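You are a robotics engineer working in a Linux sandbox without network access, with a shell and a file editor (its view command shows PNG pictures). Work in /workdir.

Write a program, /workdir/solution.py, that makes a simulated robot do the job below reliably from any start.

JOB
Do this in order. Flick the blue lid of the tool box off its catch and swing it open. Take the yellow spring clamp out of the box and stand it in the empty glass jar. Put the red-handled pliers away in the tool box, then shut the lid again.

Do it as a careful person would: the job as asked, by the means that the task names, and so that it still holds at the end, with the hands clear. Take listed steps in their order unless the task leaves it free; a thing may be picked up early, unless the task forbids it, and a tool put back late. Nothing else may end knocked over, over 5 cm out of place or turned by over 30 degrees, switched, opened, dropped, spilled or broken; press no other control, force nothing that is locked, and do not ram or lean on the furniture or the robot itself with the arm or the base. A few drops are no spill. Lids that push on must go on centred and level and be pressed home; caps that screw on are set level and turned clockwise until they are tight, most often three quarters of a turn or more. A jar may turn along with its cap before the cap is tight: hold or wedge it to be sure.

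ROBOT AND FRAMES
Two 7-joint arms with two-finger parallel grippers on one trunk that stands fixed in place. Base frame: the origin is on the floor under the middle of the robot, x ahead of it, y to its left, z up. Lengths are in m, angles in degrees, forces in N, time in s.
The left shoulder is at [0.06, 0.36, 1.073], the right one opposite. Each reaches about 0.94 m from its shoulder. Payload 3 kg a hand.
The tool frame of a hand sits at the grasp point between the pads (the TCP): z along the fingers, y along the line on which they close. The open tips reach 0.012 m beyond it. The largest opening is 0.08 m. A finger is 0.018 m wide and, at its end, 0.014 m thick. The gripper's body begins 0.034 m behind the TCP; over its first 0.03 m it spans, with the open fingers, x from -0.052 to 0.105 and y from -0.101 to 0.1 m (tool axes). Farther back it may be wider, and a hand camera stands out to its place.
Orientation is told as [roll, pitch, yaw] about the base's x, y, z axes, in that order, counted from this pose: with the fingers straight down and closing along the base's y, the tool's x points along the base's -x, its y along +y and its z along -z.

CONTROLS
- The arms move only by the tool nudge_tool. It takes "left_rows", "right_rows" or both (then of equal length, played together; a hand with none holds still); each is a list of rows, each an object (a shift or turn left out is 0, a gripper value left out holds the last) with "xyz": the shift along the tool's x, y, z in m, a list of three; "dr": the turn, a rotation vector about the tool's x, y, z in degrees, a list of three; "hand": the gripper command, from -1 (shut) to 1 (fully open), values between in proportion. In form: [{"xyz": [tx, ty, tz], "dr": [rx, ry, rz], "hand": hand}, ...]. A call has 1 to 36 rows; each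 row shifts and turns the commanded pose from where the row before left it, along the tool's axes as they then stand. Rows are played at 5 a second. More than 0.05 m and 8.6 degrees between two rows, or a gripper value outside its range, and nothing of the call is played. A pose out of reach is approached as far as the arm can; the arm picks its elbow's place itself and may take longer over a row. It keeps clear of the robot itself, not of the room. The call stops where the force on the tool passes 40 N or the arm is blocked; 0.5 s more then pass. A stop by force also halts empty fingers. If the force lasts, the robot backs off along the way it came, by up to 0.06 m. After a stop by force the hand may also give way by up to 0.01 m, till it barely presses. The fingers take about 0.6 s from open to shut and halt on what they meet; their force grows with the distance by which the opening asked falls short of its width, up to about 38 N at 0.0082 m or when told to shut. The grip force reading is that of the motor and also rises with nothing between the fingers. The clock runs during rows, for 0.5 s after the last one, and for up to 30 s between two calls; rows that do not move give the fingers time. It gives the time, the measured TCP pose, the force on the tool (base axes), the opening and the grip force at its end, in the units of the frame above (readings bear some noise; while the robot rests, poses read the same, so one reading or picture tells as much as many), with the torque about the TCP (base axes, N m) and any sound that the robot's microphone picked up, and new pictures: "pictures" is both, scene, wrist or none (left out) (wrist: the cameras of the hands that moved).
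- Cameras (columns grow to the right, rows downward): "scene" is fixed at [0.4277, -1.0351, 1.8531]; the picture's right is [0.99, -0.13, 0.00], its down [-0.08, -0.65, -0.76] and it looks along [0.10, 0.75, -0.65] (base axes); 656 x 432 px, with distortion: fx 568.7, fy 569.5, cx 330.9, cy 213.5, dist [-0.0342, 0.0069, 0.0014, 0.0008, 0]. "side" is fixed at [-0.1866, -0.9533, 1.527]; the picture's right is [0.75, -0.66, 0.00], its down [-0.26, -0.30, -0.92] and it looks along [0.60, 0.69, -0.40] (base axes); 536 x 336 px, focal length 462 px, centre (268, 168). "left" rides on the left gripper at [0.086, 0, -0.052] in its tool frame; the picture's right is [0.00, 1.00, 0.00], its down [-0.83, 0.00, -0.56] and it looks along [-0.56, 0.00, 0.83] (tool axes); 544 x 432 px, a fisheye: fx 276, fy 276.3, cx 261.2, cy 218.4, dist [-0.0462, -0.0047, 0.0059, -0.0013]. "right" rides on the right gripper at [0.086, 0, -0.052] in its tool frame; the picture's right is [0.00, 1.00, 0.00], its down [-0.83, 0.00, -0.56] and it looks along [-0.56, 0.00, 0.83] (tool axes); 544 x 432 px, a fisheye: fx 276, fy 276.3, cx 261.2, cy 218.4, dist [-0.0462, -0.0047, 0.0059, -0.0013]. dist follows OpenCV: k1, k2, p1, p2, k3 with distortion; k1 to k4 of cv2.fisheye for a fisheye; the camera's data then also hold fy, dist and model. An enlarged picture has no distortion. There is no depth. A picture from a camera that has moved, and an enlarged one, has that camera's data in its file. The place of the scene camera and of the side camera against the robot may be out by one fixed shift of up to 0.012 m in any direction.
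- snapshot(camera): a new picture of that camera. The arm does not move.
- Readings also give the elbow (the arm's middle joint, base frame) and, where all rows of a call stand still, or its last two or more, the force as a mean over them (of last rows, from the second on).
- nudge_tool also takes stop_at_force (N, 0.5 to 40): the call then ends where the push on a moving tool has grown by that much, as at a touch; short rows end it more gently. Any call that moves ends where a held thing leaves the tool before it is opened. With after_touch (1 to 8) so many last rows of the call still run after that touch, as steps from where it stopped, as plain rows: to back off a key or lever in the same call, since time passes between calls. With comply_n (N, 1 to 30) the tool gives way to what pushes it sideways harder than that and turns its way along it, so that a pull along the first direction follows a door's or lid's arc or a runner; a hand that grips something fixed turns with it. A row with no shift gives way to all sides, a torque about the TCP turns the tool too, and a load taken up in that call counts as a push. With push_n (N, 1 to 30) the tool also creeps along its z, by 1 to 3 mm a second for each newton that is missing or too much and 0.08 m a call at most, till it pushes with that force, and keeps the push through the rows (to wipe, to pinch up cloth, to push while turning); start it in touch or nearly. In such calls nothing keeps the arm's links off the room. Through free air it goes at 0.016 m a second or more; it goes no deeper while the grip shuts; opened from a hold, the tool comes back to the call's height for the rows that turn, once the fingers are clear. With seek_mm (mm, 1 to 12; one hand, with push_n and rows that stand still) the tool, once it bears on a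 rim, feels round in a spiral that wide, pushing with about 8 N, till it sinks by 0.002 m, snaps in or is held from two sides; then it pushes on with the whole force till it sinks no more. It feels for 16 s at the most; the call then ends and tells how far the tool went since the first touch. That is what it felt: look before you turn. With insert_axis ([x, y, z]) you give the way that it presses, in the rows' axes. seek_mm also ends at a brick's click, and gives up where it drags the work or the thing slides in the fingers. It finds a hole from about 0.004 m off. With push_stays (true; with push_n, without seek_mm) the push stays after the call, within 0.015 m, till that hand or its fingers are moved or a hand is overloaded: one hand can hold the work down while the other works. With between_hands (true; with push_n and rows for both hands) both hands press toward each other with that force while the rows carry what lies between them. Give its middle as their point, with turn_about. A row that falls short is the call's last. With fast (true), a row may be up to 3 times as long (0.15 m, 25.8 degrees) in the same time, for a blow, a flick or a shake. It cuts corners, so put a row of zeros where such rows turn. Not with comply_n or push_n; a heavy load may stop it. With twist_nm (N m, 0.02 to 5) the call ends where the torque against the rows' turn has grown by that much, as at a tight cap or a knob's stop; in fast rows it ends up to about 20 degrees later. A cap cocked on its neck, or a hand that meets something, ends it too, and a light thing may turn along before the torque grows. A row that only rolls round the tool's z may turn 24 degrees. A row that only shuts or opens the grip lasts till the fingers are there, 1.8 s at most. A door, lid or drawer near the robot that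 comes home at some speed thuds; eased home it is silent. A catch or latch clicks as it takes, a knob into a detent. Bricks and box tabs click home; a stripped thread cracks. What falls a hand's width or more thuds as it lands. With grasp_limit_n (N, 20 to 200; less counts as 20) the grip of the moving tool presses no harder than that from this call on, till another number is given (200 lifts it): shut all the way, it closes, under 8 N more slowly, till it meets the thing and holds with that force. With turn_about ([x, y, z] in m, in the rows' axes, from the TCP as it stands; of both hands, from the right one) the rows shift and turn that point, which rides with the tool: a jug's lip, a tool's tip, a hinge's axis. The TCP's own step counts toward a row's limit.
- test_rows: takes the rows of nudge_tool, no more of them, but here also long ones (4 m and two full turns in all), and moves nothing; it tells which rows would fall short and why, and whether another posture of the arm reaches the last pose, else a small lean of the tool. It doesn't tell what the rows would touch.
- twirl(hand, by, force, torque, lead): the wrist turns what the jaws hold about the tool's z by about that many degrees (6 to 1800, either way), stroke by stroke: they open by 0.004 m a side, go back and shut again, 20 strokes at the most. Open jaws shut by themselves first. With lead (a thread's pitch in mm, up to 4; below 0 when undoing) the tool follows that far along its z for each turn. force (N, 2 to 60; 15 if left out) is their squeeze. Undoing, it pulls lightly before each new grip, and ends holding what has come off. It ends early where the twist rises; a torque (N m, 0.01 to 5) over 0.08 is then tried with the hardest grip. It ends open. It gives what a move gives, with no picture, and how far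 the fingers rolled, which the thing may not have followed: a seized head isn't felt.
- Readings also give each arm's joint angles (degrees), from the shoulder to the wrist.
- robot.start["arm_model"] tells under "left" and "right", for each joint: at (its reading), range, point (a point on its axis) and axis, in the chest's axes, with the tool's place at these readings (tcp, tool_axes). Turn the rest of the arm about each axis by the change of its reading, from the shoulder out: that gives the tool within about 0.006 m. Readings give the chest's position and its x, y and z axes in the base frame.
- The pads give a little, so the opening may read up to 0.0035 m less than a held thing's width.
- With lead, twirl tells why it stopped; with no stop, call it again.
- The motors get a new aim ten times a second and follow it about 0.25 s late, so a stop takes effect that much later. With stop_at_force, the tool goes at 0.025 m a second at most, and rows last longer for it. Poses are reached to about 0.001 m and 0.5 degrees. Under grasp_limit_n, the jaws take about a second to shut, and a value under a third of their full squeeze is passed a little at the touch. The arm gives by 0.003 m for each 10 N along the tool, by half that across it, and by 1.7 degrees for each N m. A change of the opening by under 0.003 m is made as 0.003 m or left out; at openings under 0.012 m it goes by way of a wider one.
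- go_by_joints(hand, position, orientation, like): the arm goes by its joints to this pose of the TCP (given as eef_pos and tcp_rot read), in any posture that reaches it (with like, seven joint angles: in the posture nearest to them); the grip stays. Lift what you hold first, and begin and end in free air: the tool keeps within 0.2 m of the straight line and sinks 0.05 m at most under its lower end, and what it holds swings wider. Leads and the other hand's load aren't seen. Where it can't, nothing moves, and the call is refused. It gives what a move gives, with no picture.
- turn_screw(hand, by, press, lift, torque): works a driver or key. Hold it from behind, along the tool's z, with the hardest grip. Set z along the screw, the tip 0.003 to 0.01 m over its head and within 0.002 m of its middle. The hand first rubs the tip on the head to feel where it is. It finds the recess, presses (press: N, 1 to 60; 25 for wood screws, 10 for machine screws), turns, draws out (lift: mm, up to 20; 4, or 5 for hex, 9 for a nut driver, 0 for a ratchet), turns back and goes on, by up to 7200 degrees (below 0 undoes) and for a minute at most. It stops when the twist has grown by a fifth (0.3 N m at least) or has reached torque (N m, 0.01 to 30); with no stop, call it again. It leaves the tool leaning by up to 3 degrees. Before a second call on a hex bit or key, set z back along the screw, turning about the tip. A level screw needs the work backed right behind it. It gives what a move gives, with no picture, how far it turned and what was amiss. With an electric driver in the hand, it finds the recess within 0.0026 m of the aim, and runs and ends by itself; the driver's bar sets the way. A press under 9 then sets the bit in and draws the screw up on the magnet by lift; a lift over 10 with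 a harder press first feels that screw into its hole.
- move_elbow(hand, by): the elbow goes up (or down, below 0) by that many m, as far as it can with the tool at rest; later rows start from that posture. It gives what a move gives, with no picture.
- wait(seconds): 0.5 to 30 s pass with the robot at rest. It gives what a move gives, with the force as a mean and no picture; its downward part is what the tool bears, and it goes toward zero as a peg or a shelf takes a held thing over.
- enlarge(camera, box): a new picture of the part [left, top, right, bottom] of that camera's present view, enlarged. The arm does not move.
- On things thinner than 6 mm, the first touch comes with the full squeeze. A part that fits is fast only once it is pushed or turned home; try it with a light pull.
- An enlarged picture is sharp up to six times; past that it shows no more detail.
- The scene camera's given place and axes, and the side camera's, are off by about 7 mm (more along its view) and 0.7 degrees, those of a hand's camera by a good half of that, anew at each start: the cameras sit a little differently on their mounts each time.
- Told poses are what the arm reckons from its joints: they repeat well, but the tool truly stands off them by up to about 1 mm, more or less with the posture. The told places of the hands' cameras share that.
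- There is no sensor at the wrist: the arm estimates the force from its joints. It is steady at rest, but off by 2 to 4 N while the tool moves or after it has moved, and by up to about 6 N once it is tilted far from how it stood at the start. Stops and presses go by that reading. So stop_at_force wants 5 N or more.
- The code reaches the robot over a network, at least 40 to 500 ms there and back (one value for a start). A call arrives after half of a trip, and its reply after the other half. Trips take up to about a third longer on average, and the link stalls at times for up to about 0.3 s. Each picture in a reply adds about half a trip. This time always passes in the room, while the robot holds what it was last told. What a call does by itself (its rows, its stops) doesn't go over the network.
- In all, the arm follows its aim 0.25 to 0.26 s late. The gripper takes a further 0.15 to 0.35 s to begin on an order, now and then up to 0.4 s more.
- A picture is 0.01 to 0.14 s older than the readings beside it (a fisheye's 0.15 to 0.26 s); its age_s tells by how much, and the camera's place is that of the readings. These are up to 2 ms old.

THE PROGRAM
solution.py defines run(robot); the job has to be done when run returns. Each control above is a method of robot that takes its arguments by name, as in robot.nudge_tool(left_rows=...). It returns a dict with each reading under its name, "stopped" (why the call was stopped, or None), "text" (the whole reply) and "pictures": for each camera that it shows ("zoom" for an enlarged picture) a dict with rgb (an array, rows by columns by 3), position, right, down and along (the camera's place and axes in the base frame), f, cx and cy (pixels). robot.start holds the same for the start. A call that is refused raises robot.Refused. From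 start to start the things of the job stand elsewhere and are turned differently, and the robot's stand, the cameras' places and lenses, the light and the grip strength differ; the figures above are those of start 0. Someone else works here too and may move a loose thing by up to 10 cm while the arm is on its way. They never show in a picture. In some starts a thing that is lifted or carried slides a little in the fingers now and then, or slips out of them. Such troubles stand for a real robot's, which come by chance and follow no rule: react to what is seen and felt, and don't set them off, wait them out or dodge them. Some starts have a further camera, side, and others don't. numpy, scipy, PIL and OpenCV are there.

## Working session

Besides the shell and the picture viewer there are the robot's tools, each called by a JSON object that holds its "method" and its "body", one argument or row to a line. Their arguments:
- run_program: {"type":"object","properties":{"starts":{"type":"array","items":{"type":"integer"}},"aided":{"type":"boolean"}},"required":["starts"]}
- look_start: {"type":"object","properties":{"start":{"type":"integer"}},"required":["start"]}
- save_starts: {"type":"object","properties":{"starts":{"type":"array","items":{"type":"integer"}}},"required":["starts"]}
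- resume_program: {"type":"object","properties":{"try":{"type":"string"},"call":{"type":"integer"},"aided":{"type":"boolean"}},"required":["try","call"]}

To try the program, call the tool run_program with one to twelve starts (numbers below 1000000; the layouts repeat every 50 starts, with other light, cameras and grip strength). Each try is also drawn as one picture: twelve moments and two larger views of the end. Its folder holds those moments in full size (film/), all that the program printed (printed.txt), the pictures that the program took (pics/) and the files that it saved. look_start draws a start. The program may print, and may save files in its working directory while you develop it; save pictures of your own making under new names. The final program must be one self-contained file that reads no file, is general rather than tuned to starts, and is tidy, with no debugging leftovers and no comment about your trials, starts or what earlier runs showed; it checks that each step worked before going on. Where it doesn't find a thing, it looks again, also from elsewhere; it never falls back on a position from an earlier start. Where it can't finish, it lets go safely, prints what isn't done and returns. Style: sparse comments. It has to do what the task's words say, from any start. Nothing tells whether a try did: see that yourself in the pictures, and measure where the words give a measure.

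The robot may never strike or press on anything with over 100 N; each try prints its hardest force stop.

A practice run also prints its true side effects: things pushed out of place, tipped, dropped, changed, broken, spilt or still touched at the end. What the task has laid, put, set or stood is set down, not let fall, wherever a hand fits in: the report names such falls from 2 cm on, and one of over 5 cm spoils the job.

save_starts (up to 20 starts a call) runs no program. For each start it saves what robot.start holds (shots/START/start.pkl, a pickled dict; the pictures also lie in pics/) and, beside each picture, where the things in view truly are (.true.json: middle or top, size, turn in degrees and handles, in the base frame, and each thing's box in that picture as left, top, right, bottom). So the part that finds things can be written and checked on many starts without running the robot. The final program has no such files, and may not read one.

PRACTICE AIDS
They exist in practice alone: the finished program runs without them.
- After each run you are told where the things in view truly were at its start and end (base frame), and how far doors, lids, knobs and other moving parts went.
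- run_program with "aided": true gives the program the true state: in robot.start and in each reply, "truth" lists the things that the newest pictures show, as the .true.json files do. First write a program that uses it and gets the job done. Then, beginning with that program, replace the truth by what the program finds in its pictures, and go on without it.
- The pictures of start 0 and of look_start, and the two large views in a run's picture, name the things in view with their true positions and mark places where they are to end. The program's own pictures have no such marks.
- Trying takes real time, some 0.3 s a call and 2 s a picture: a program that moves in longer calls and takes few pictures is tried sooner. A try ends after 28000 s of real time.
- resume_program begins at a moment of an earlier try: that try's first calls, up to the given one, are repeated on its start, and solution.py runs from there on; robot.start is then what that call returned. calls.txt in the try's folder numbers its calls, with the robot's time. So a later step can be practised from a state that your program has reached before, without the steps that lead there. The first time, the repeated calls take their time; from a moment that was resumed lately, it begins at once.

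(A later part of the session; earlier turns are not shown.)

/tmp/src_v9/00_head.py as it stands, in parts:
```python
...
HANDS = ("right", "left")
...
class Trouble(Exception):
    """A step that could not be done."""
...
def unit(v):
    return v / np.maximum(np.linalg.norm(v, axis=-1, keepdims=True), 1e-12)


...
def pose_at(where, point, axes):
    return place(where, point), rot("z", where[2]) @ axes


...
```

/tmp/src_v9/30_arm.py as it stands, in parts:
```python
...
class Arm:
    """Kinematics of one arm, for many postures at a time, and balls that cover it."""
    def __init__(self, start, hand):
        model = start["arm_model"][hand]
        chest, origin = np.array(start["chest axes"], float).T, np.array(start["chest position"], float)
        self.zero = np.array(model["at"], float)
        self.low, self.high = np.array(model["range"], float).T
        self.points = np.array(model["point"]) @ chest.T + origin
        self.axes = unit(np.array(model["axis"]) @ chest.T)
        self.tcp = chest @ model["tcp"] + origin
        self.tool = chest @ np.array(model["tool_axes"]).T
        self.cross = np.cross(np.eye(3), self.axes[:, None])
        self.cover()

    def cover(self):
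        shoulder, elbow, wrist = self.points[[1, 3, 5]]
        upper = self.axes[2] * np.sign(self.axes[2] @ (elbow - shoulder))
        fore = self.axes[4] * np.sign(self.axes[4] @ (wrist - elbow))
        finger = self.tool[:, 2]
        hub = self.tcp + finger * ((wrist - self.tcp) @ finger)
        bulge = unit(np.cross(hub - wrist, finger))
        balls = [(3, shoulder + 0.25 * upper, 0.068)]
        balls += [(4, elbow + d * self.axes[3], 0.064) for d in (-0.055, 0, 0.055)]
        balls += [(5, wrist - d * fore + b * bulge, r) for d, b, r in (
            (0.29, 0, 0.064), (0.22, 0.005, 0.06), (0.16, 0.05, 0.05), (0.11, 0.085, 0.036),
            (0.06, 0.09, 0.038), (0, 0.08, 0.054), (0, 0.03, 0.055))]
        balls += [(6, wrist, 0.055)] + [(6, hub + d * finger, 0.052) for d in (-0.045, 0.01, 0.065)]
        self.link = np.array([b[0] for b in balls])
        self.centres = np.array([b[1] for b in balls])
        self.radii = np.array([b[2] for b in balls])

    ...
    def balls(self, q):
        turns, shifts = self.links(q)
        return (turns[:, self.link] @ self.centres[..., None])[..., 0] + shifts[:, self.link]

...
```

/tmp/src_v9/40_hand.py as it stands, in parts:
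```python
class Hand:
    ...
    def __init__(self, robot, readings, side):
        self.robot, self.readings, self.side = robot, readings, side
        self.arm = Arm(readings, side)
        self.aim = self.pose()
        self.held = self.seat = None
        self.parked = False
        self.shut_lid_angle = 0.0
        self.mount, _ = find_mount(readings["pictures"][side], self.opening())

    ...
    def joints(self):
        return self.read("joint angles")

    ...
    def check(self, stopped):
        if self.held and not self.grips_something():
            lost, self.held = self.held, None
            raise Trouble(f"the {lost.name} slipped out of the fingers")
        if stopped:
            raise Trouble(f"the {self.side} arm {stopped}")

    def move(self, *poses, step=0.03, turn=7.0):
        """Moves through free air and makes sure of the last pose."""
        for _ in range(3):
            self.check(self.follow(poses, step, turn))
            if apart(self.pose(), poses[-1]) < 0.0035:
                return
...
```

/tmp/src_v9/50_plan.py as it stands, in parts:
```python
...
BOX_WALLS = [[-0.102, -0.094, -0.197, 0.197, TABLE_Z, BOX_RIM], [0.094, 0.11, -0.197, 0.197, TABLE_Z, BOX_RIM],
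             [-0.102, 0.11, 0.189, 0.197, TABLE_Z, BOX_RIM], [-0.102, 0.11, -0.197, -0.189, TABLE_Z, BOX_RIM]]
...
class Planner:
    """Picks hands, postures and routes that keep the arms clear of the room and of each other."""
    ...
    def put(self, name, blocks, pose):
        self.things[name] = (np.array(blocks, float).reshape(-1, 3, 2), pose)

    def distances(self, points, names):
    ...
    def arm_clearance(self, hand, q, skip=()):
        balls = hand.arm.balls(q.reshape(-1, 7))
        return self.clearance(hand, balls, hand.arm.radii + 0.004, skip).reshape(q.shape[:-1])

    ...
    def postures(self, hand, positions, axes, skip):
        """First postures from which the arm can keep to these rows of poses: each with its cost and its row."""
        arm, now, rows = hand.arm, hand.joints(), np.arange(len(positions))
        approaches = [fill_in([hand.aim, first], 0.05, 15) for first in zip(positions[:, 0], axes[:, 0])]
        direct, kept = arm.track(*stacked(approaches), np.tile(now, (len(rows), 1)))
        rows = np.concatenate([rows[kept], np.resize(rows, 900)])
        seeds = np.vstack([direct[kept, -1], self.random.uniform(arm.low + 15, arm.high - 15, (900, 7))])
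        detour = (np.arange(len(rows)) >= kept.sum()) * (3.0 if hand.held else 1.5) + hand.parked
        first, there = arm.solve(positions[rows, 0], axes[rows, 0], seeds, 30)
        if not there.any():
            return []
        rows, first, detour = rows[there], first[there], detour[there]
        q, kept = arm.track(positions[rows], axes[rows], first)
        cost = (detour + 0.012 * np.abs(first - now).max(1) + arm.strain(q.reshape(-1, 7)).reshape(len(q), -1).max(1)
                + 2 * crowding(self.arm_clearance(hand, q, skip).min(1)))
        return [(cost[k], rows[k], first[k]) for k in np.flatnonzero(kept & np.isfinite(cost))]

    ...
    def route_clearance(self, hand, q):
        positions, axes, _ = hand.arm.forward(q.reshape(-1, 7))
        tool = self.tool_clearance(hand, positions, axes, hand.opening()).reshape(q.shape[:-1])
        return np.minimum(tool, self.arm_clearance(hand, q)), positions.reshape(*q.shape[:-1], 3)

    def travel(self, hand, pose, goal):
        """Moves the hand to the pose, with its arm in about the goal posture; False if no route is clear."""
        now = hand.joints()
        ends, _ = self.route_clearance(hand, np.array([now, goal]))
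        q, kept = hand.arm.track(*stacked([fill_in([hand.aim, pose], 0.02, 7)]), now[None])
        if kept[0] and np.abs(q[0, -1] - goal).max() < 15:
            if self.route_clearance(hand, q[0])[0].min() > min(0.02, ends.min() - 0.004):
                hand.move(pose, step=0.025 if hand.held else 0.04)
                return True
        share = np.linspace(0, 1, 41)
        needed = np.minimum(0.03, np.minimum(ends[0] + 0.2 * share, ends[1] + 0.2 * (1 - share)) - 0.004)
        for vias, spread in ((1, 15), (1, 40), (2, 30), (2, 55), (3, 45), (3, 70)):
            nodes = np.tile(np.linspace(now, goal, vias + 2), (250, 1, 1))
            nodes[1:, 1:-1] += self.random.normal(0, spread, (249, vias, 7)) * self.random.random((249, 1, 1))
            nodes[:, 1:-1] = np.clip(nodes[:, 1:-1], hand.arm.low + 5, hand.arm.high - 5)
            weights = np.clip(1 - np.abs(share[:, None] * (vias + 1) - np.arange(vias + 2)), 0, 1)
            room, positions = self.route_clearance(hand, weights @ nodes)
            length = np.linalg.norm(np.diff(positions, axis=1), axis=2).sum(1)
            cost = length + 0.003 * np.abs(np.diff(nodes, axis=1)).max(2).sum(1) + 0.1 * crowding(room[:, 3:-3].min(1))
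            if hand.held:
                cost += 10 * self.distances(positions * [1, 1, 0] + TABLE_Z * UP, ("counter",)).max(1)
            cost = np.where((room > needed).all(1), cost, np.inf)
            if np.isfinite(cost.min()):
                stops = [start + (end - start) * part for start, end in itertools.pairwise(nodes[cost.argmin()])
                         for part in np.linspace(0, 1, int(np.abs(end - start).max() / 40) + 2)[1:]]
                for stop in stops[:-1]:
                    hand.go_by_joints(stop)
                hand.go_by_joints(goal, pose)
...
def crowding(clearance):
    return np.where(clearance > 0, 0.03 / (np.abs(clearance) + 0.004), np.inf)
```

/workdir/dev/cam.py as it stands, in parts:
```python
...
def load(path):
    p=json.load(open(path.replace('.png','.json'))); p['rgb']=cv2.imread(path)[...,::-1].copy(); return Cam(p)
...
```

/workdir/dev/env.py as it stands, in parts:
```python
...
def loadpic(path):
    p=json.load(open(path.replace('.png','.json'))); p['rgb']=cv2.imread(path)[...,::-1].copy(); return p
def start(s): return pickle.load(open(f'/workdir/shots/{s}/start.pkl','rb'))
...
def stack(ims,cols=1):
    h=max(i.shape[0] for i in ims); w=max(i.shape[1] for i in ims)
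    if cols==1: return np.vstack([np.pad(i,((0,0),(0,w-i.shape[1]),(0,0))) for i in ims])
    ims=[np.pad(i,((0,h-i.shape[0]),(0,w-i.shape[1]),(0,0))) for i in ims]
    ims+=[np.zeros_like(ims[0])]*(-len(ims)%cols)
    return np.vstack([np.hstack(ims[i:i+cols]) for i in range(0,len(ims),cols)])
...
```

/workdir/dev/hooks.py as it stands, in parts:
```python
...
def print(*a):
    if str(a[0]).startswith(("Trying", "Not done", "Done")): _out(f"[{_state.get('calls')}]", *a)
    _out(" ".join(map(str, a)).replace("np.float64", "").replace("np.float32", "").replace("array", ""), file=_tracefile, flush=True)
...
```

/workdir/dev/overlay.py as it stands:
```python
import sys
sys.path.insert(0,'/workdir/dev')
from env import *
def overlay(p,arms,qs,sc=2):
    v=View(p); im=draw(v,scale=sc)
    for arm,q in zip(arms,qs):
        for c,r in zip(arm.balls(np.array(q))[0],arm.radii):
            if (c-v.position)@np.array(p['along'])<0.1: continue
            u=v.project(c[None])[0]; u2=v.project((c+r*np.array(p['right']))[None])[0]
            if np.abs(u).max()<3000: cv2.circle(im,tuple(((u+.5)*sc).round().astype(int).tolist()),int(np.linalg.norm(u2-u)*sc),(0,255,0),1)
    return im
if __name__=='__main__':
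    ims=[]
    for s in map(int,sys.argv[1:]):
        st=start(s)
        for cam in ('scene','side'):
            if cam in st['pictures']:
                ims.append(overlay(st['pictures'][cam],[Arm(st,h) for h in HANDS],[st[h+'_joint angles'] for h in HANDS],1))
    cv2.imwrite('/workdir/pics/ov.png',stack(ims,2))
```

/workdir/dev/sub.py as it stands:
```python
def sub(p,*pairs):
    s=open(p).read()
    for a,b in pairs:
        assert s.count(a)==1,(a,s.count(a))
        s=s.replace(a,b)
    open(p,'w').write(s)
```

{"method": "run_program", "body": {
  "starts": [1028,1003],
  "aided": true
}}

```text
start 1028: the program ran to its end; ended at 216 s after 153 calls; force stops 0; side effects: none; picture: runs/060_start1028/film.png
truly, at the start (base frame, m): tool box lid middle [0.729, 0.0, 0.987], turned to -0.0 degrees (shut 0.0, open 105.0); preserving jar middle [0.642, -0.432, 0.876], turned -63.0 degrees; pliers middle [0.643, 0.529, 0.828], turned -61.0 degrees; cheese safe right door middle [0.489, 0.57, 1.3], turned to 0.0 degrees (shut 0.0, open 95.0)
truly, at the end (base frame, m): tool box lid middle [0.731, 0.001, 0.987], turned to -0.0 degrees (shut 0.0, open 105.0); spring clamp middle [0.651, -0.452, 0.904], turned -69.0 degrees; preserving jar middle [0.642, -0.433, 0.876], turned -63.0 degrees; cheese safe left door middle [0.191, 0.57, 1.3], turned to 0.0 degrees (shut 0.0, open 95.0); cheese safe right door middle [0.489, 0.57, 1.3], turned to 0.0 degrees (shut 0.0, open 95.0)
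truly, parts that move: tool box lid turns from 0 (shut) to 105 (open) degrees: -0 at the start, -0 to 105 on the way, -0 at the end; cheese safe right door turns from 0 (shut) to 95 (open) degrees: 0 at the start, 0 to 0 on the way, 0 at the end; left hot plate heat dial turns from 210 (shut) to 0 (open) degrees: 210 at the start, 210 to 210 on the way, 210 at the end; raisins tin lid turns from 0 (shut) to 105 (open) degrees: -0 at the start, -0 to -0 on the way, -0 at the end; vanilla tin lid turns from 0 (shut) to 105 (open) degrees: -0 at the start, -0 to -0 on the way, -0 at the end; poppy tin lid turns from 0 (shut) to 105 (open) degrees: -0 at the start, -0 to -0 on the way, -0 at the end; cheese safe left door turns from 0 (shut) to 95 (open) degrees: 0 at the start, 0 to 0 on the way, 0 at the end; right hot plate heat dial turns from 210 (shut) to 0 (open) degrees: 210 at the start, 210 to 210 on the way, 210 at the end
[100] Trying to put the pliers in the box: the fingers closed badly on the pliers.
[153] Done.

start 1003: the program ran to its end; ended at 242 s after 152 calls; force stops 0; side effects: none; picture: runs/060_start1003/film.png
truly, at the start (base frame, m): tool box lid middle [0.729, 0.0, 0.987], turned to -0.0 degrees (shut 0.0, open 105.0); preserving jar middle [0.68, -0.39, 0.876], turned -93.0 degrees; pliers middle [0.677, 0.483, 0.828], turned -141.0 degrees; cheese safe right door middle [0.489, 0.57, 1.3], turned to 0.0 degrees (shut 0.0, open 95.0)
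truly, at the end (base frame, m): tool box lid middle [0.73, -0.001, 0.987], turned to -0.0 degrees (shut 0.0, open 105.0); spring clamp middle [0.691, -0.41, 0.904], turned -67.0 degrees; preserving jar middle [0.681, -0.392, 0.876], turned -94.0 degrees; cheese safe right door middle [0.489, 0.57, 1.3], turned to 0.0 degrees (shut 0.0, open 95.0); cheese safe left door middle [0.191, 0.57, 1.3], turned to 0.0 degrees (shut 0.0, open 95.0)
truly, parts that move: tool box lid turns from 0 (shut) to 105 (open) degrees: -0 at the start, -0 to 104.2 on the way, -0 at the end; cheese safe right door turns from 0 (shut) to 95 (open) degrees: 0 at the start, 0 to 0 on the way, 0 at the end; cheese safe left door turns from 0 (shut) to 95 (open) degrees: 0 at the start, 0 to 0 on the way, 0 at the end; jam table spoon drawer slides from 0 (shut) to 352 (open) mm: 0 at the start, 0 to 0 on the way, 0 at the end; left hot plate heat dial turns from 210 (shut) to 0 (open) degrees: 210 at the start, 210 to 210 on the way, 210 at the end; jam table lid drawer slides from 0 (shut) to 352 (open) mm: 0 at the start, 0 to 0 on the way, 0 at the end; raisins tin lid turns from 0 (shut) to 105 (open) degrees: -0 at the start, -0 to -0 on the way, -0 at the end; vanilla tin lid turns from 0 (shut) to 105 (open) degrees: -0 at the start, -0 to -0 on the way, -0 at the end
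[152] Done.
```

```bash
cd /workdir; ls runs/060_start1028 runs/060_start1003; cat > dev/ovrun.py <<'E'
import sys
sys.path.insert(0,'/workdir/dev')
from overlay import *
run,cam=sys.argv[1:3]
shots,st=pickle.load(open(f'/workdir/runs/{run}/shots.pkl','rb'))
arms=[Arm(st,h) for h in HANDS]
idx=list(map(int,sys.argv[3:])) or range(len(shots))
ims=[]
for i in idx:
    s=shots[i]
    im=overlay(s['pics'][cam],arms,s['q'].reshape(2,7),1.2 if len(idx)<=6 else 0.7)
    cv2.putText(im,str(i),(5,20),0,0.7,(0,255,255),2); ims.append(im)
cv2.imwrite('/workdir/pics/ov.png',stack(ims,2 if len(idx)<=6 else 4)); print(len(shots))
E
python dev/ovrun.py 060_start1003 side
```

```text
runs/060_start1003:
calls.txt
film
film.png
log.pkl
pics
printed.txt
shots.pkl
solution.py
trace.txt

runs/060_start1028:
calls.txt
film
film.png
log.pkl
pics
printed.txt
shots.pkl
solution.py
trace.txt
23
```

View /workdir/pics/ov.png

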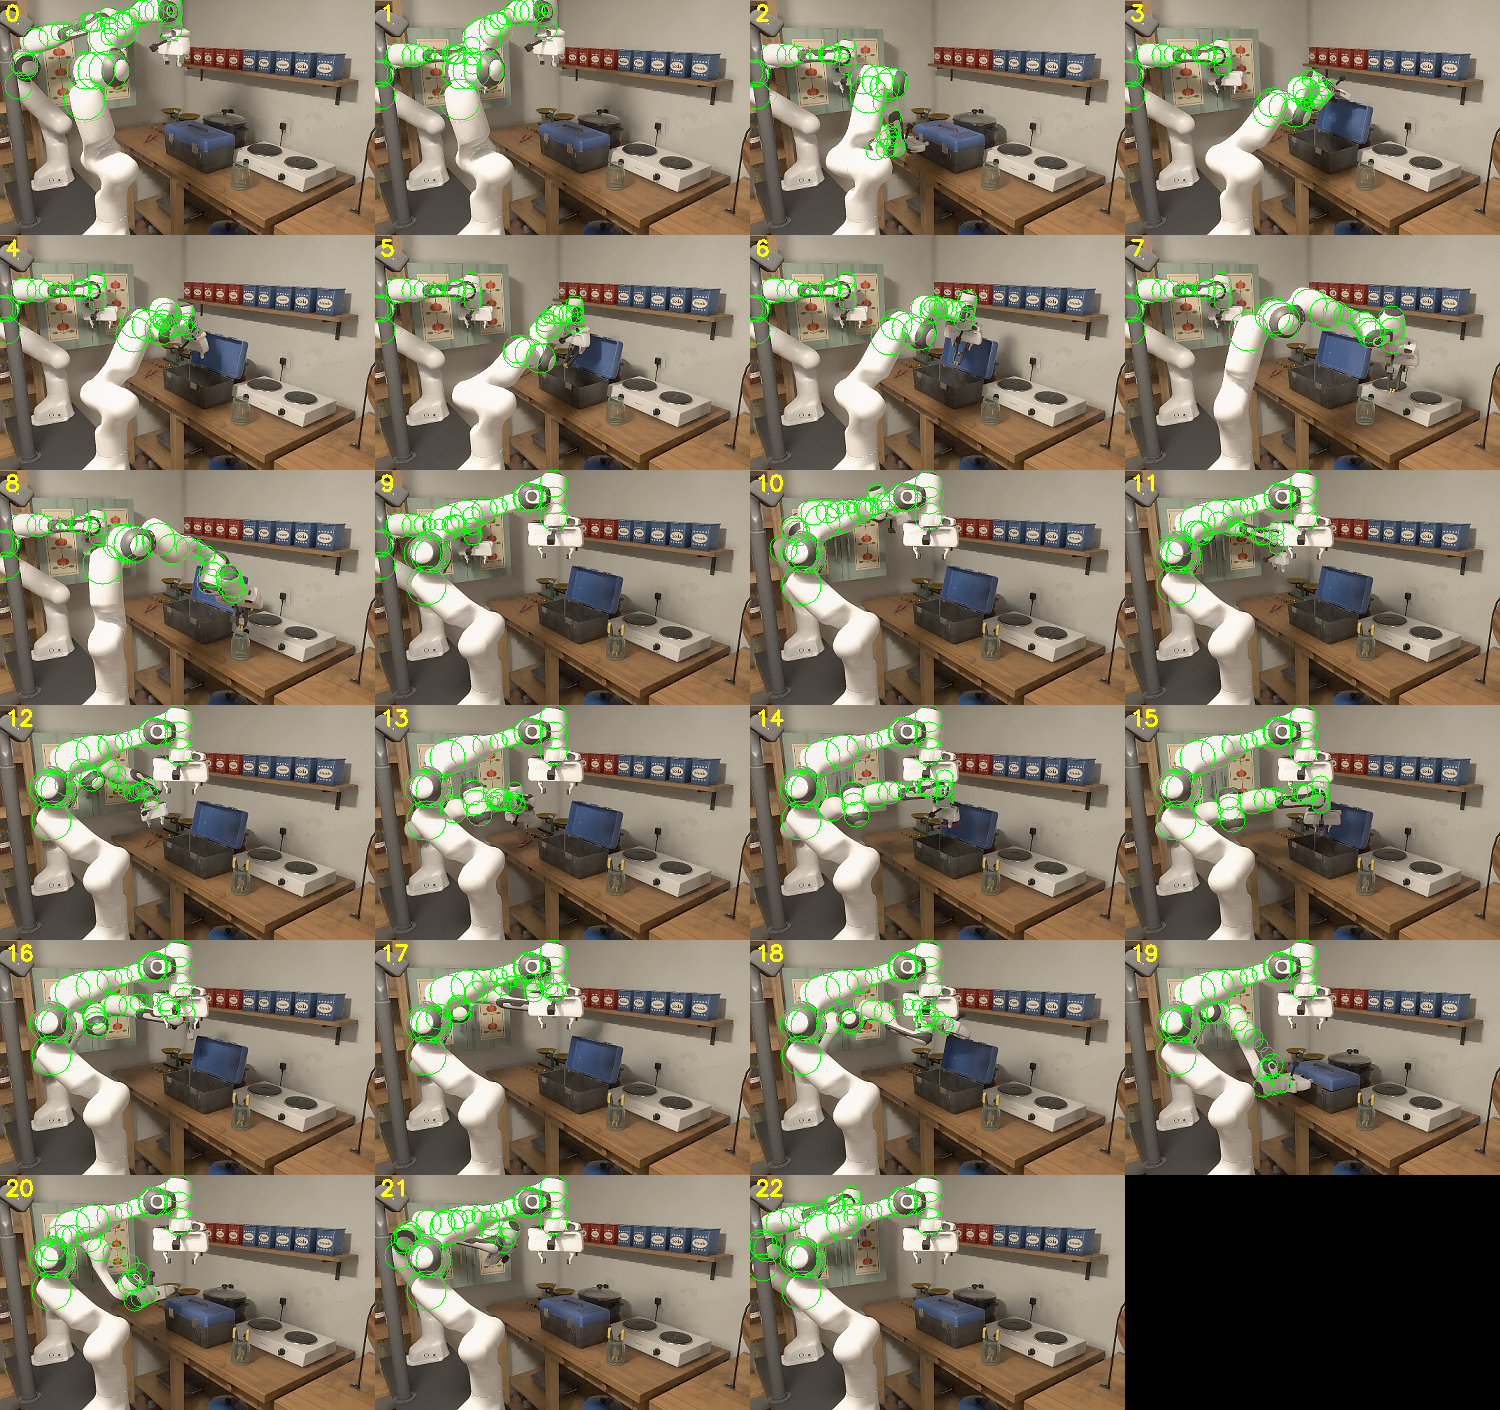

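```bash
cd /workdir; python - <<'E'
import sys; sys.path.insert(0,'dev')
from sub import sub
sub('src/30_arm.py',
("        self.cover()\n\n    def cover(self):\n","        self.cover(mirrored=hand == \"left\")\n\n    def cover(self, mirrored):\n"),
("bulge = unit(np.cross(hub - wrist, finger))","bulge = unit(np.cross(hub - wrist, finger)) * (-1 if mirrored else 1)"))
E
python dev/ovrun.py 060_start1028 scene
```

```text
20
```

View /workdir/pics/ov.png

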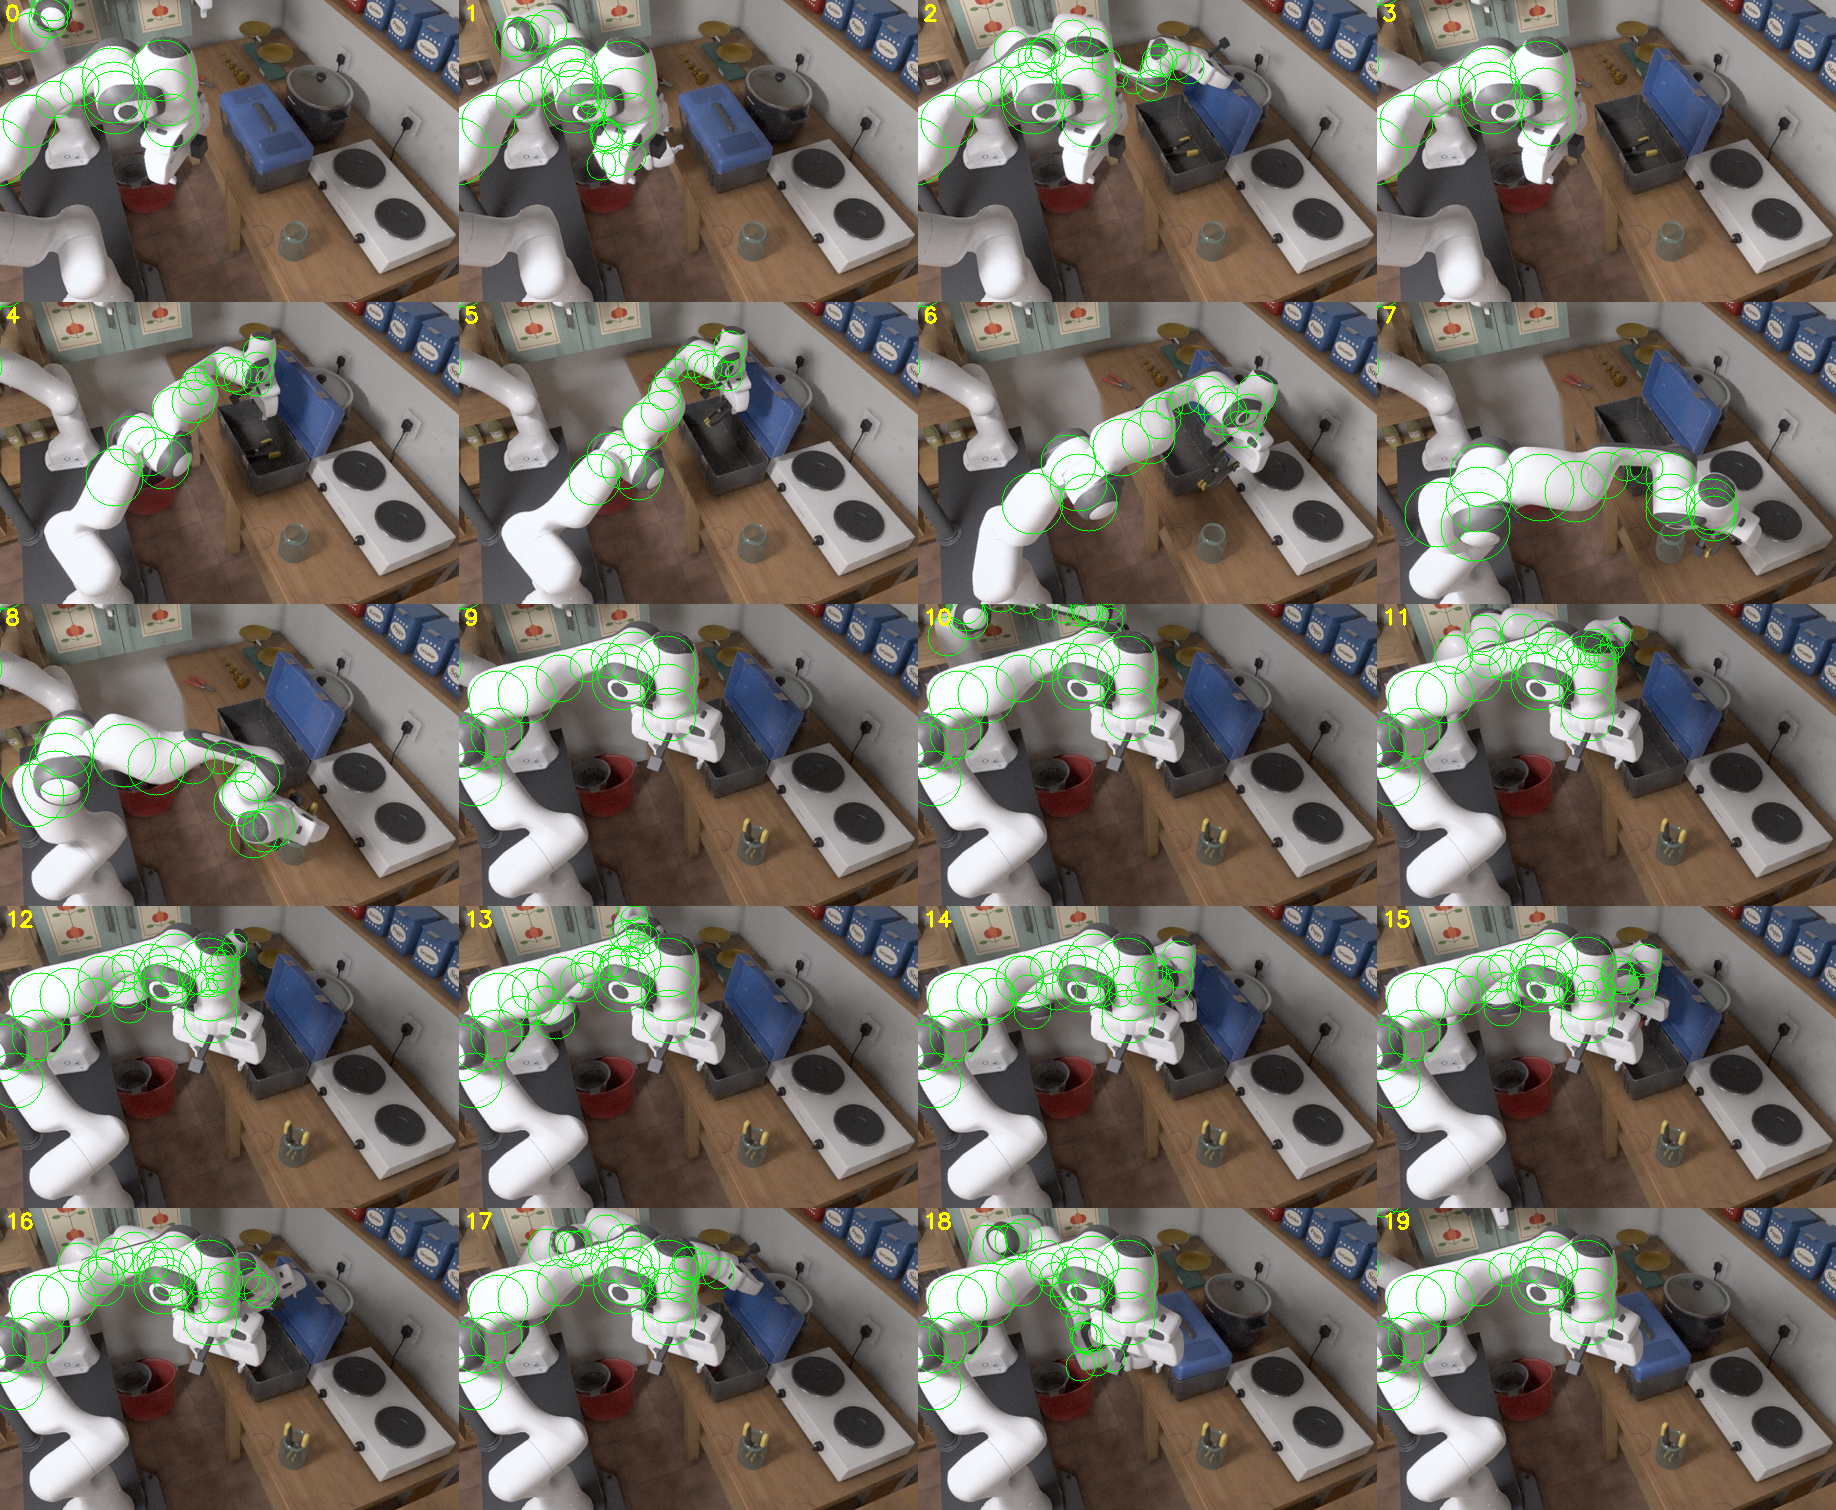

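```bash
cd /workdir; python dev/ovrun.py 060_start1003 side 17 18 20 21; cp pics/ov.png pics/ov2.png; python - <<'E'
import sys
sys.path.insert(0,'dev')
from overlay import *
st=start(1028)
arm=Arm(st,'left')
q=np.array([-123.5, -77.9, 103.3, 90.0, 21.2, 74.1, -78.1])
b=arm.balls(q)[0]
pl=Planner([]); pl.put('box',BOX_WALLS,pose_at([0.717,-0.001,0],np.zeros(3),np.eye(3)))
print((pl.distances(b,['box'])-arm.radii).round(4))
im=overlay(loadpic('runs/059_start5028/pics/120_zoom.png'),[arm],[q],1.3)
a=cv2.imread('pics/ov2.png')
cv2.imwrite('pics/ov.png',stack([im,a]))
E
```

```text
23
[ 0.39    0.2793  0.2979  0.3228  0.195   0.1433  0.0794  0.0354  0.0112 -0.0036  0.0449  0.0746  0.0912  0.0906  0.1084]
```

View /workdir/pics/ov.png

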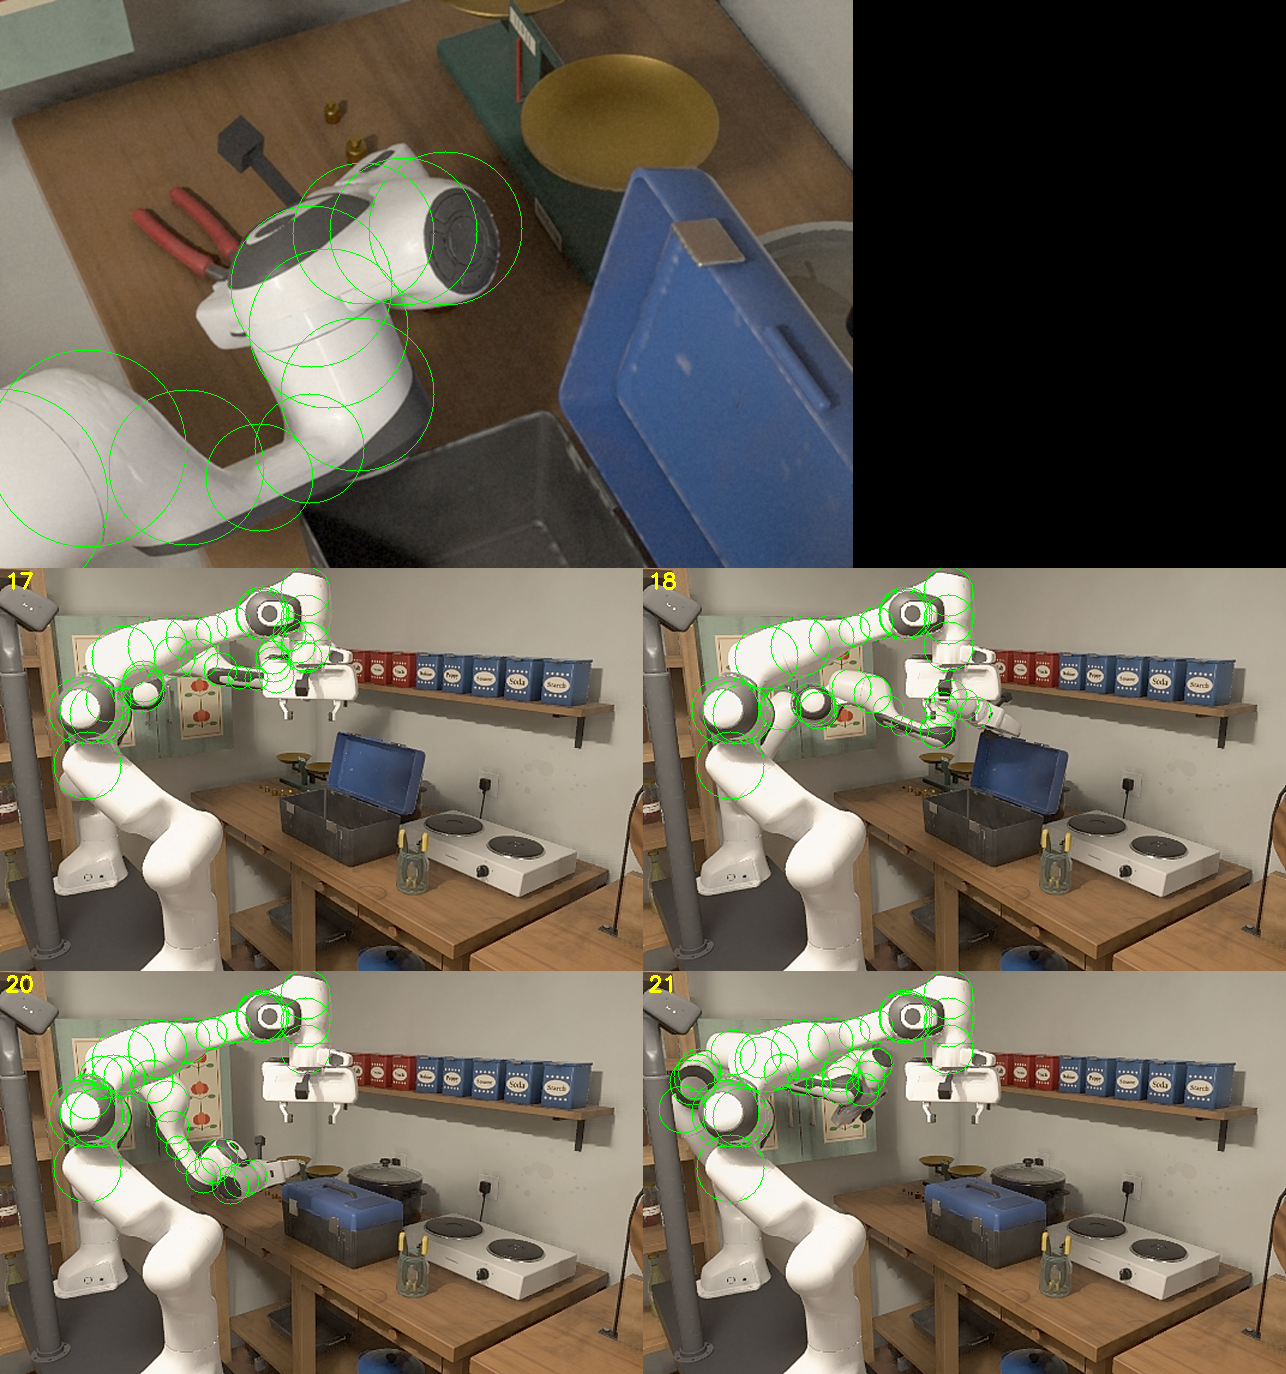

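```bash
cd /workdir; python - <<'E'
import sys; sys.path.insert(0,'dev')
from sub import sub
sub('src/30_arm.py',
("(0.29, 0, 0.064), (0.22, 0.005, 0.06), (0.16, 0.05, 0.05), (0.11, 0.085, 0.036),","(0.29, 0, 0.064), (0.22, 0.005, 0.06), (0.165, 0.058, 0.052), (0.11, 0.088, 0.037),"))
sub('src/40_hand.py',
("        self.parked = False\n        self.shut","        self.parked = False\n        self.stops = []\n        self.shut"),
("""        if stopped:
            raise Trouble(f"the {self.side} arm {stopped}")
""","""        if stopped:
            self.stops.append(self.joints())
            raise Trouble(f"the {self.side} arm {stopped}")

    def stops_along(self, q):
        \"\"\"For rows of postures: how many of the postures in which the arm has met something they come near.\"\"\"
        return sum((np.abs(q - stop).max(-1) < 15).any(-1) for stop in self.stops)
"""))
sub('src/50_plan.py',
("+ 2 * crowding(self.arm_clearance(hand, q, skip).min(1)))","+ 2 * crowding(self.arm_clearance(hand, q, skip).min(1)) + 8 * hand.stops_along(q))"),
("if kept[0] and np.abs(q[0, -1] - goal).max() < 15:","if kept[0] and np.abs(q[0, -1] - goal).max() < 15 and hand.stops_along(q[0]) <= hand.stops_along(now[None]):"),
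("""            room, positions = self.route_clearance(hand, weights @ nodes)
""","""            routes = weights @ nodes
            room, positions = self.route_clearance(hand, routes)
"""),
("""            cost = length + 0.003 * np.abs(np.diff(nodes, axis=1)).max(2).sum(1) + 0.1 * crowding(room[:, 3:-3].min(1))
""","""            cost = (length + 0.003 * np.abs(np.diff(nodes, axis=1)).max(2).sum(1)
                    + 0.1 * crowding(room[:, 3:-3].min(1)) + hand.stops_along(routes))
"""))
E
awk 'length>120' src/*.py; cat dev/fake.py; cat dev/fakeall.sh; cat dev/fuzz.py
```

```text
exec(open('/workdir/dev/env.py').read())
import traceback
def truth(s):
    d={}
    for f in glob.glob(f'/workdir/shots/{s}/pics/*.true.json'):
        for t in json.load(open(f))['things']: d[t['name']]=t
    return d
class Fake:
    class Refused(Exception): pass
    def __init__(s,n,verbose):
        s.start=start(n); T=truth(n); s.v=verbose
        s.arm={h:Arm(s.start,h) for h in HANDS}; s.q={h:np.array(s.start[h+'_joint angles']) for h in HANDS}
        s.aim={h:(np.array(s.start[h+'_eef_pos']),rot('xyz',s.start[h+'_tcp_rot'])@FINGERS_DOWN) for h in HANDS}
        s.op={h:0.08 for h in HANDS}; s.calls=0; s.jcalls=0; s.rows=0
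        ax=T['tool box lid']['axis']; yaw=np.degrees(np.arctan2(-ax[0],ax[1])); c=place([*T['tool box lid']['pivot'][:2],yaw],[-0.106,0,0])
        s.box=np.array([*c[:2],yaw]); s.lid=0; s.jar=np.array(T['preserving jar']['centre'][:2])
        p=T['pliers']; s.pl=np.array([*place([*p['centre'][:2],p['yaw']],[0.004,0.007,0])[:2],p['yaw']]); s.step=''; s.trace=[]; s.cl=np.array([*place(s.box,[0.016,0,0])[:2],s.box[2]+180])
    def reply(s):
        r={'stopped':None,'text':'','pictures':s.start['pictures']}
        for h in HANDS:
            p,R,_=s.arm[h].forward(s.q[h]); r[h+'_eef_pos']=p[0]; r[h+'_tcp_rot']=Rotation.from_matrix(R[0]@FINGERS_DOWN).as_euler('xyz',degrees=True)
            r[h+'_joint angles']=s.q[h]; r[h+'_opening']=s.op[h]; r[h+'_ft_force']=[0,0,0]; r[h+'_finger_force']=38
        return r
    def snapshot(s,camera): return s.reply()
    def nudge_tool(s,**k):
        h='left' if 'left_rows' in k else 'right'; s.calls+=1
        assert 1<=len(k[h+'_rows'])<=36
        for row in k[h+'_rows']:
            p,R=s.aim[h]; d=np.array(row.get('xyz',[0,0,0.])); w=np.array(row.get('dr',[0,0,0.])); s.rows+=1
            m=3 if k.get('fast') else 1
            assert np.linalg.norm(d)<=0.05*m and np.linalg.norm(w)<=8.6*m
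            s.aim[h]=(p+R@d,R@rotvec(w))
            q,ok=s.arm[h].solve(*s.aim[h],s.q[h],10); s.q[h]=q[0]; s.trace.append((h,q[0]))
            if not ok[0] and s.v: print('   SHORT',s.step,h,s.aim[h][0],q[0].round())
            if 'hand' in row:
                s.op[h]=(row['hand']+1)*0.04
                if s.op[h]<0.01:
                    l=local(s.box,s.aim[h][0])
                    if abs(l[1])<0.01 and (l[0]>-0.125) and l[2]>0.94: s.op[h]=0.07
                    elif l[2]<0.85: s.op[h]=0.046
                    elif l[2]<1.0 and np.linalg.norm(s.aim[h][0][:2]-s.jar)<0.02: s.op[h]=0.054
        if not ok[0]: s.aim[h]=tuple(x[0] for x in s.arm[h].forward(s.q[h])[:2]); s.notes.append('SHORT')
        if k.get('fast'): s.lid=2.4
        return s.reply()
    def go_by_joints(s,hand,position,orientation,like):
        s.calls+=1; s.jcalls+=1
        s.aim[hand]=(np.array(position),rot('xyz',orientation)@FINGERS_DOWN)
        q,ok=s.arm[hand].solve(*s.aim[hand],np.array(like),20); assert ok[0]; s.q[hand]=q[0]; s.trace.append((hand,q[0]))
        return s.reply()
R=None
find_mount=lambda p,o:(np.zeros(6),1)
find_shut_box=lambda v:(R.box+[0.005,0.005,1],1)
def fit_box(view,where,angle,edges,reach):
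    if edges is OVER_OPEN_LID or edges is FROM_ABOVE: return where,105,1
    return R.box,(0 if R.step=='shut_lid' else R.lid),1
find_jar=lambda v,t,s:(R.jar,1)
def find_lying(view,tool,floor,spots,yaw=None):
    if tool is CLAMP: return R.cl,1
    return R.pl,1
find_held=lambda view,tool,pose,guess:(guess,1)
fit_held=lambda view,tool,pose,guesses:(guesses[0],1)
jar_has_moved=lambda v,j:False
_aside=Job.push_aside
def aside(self,tool,where,floor):
    _aside(self,tool,where,floor); w=R.way
    new=np.array([*(where[:2]+0.7*(w.poses[4][0]-w.poses[3][0])[:2]),where[2]]); R.notes.append(f'PUSH{w.note}'.replace(' ',''))
    if tool is CLAMP: R.cl=new
    else: R.pl=new
Job.push_aside=aside
_lay=Job.lay_down
def lay(self,hand,way):
    seat=hand.seat; _lay(self,hand,way); p,A=way.poses[1]; x=(A@seat[1])[:,0]
    if np.abs(local(self.box,p)[1])>0.2:
        R.pl=np.array([*(p+A@seat[0])[:2],np.degrees(np.arctan2(x[1],x[0]))]); R.notes.append('STAGE')
Job.lay_down=lay
standing_match=lambda v,j:1
_hover=Job.hover
def hover(self,tool,*a):
    h,w=_hover(self,tool,*a); R.way=w; R.notes.append(f'({tool.name[0]} lean {np.degrees(np.arccos(min(1,-w.poses[2][1][2,2]))):.0f} cost {w.cost:.1f})'); return h,w
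Job.hover=hover
_pt=Job.pinching_tab
def pt(self,hand,angle,pitches):
    R.notes.append(str(pitches).replace(' ','')); return _pt(self,hand,angle,pitches)
Job.pinching_tab=pt
_ch=Planner.rank
def ch(self,ways,hands,*a,**k):
    try: out=_ch(self,ways,hands,*a,**k)
    except OutOfReach:
        if R.v: print('  plan',R.step,len(ways),[h.side for h in hands],None)
        raise
    o=out[0]
    if R.v: print('  plan',R.step,len(ways),[h.side for h in hands],(o[1].side,o[2].round(),o[0].note if not isinstance(o[0].note,tuple) else '',o[0].poses[-1][0]))
    if len(hands)==2: R.notes.append(o[1].side[0])
    return out
Planner.rank=ch
_tr=Planner.travel
def tr(self,*a):
    ok=_tr(self,*a)
    if not ok: R.notes.append('NOROUTE')
    return ok
Planner.travel=tr
def go(n,verbose=False):
    global R
    R=Fake(n,verbose); R.notes=[]; t=time.time()
    try:
        job=Job(R)
        for name in ('survey','open_lid','move_clamp','stow_pliers','shut_lid'):
            R.step=name; j=R.jcalls; getattr(job,name)(); R.notes.append(f'{name[:5]}:{R.jcalls-j}')
        for h in job.hands: job.park(h)
        res='ok'
    except Trouble as e:
        res=f'FAIL {R.step} {e}'
        if verbose: traceback.print_exc()
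    print(n,res,'calls',R.calls,'rows',R.rows,' '.join(R.notes),round(time.time()-t),'s',flush=True)
if __name__=='__main__':
    a=[int(x) for x in sys.argv[1:] if x!='v']
    for n in a: go(n,'v' in sys.argv)
export OMP_NUM_THREADS=1 OPENBLAS_NUM_THREADS=1; cd /workdir
python dev/fake.py $(seq 1 2 49) > /tmp/a.txt 2>&1 &  python dev/fake.py $(seq 0 2 49) > /tmp/b.txt 2>&1; wait; cat /tmp/a.txt /tmp/b.txt | cut -c1-220
__name__='x'
exec(open('/workdir/dev/fake.py').read())
def outline_pts(tool): return lattice(np.linspace(-0.088,0.085,8) if tool is PLIERS else np.linspace(-0.046,0.108,8),[-0.026,0,0.026] if tool is PLIERS else [-0.042,0,0.042],[0.83])
def fuzz(seed,kind):
    global R
    rng=np.random.default_rng(seed); n=int(rng.integers(50))
    R=Fake(n,False); R.notes=[]; t=time.time(); job=Job(R); R.step='survey'; job.survey()
    job.note_room(R.box); job.note_box(R.box,105.0); job.home=job.box; R.box=job.roomy_place(); job.note_box(R.box,105.0)
    tool=PLIERS if kind in('pl','front') else CLAMP
    for _ in range(10000):
        if kind=='pl': l=[rng.uniform(-0.17,0.12),rng.uniform(0.2,0.32) if rng.random()<0.7 else rng.uniform(0.32,0.62),rng.uniform(0,360)]
        elif kind=='front': l=[rng.uniform(-0.18,-0.12),rng.uniform(-0.1,0.25),rng.uniform(0,360)]
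        elif kind=='in': l=[rng.uniform(-0.06,0.06),rng.uniform(-0.14,0.14),180+rng.uniform(-45,45)]
        else: l=[rng.uniform(-0.17,0.1),rng.uniform(-0.6,-0.2),rng.uniform(0,360)]
        w=np.array([*place(R.box,[l[0],l[1],0])[:2],R.box[2]+l[2]]); P=place(w,outline_pts(tool)); L=local(R.box,P)
        inside=(np.abs(L[:,:2])<[0.11,0.2]).all(1)
        if job.planner.distances(P,('box','furniture','jar')).min()>0.002 and (inside.all() if kind=='in' else not inside.any()): break
    if tool is PLIERS: R.pl=w; job.note_jar(job.jar,JAR+CLAMP_IN_JAR)
    else: R.cl=w
    floor=BOX_FLOOR if kind=='in' else TABLE_Z
    job.locate=lambda tool,hand=None:((R.pl if tool is PLIERS else R.cl),floor)
    try:
        if tool is PLIERS:
            R.step='stow_pliers'; job.stow_pliers()
        else:
            R.step='move_clamp'; job.move_clamp()
        res='ok'
    except Trouble as e: res=f'FAIL {e}'
    print(kind,seed,n,np.round(l,3),res,' '.join(R.notes),round(time.time()-t),'s',flush=True)
for seed in range(int(sys.argv[2]),int(sys.argv[3])): fuzz(seed,sys.argv[1])
```

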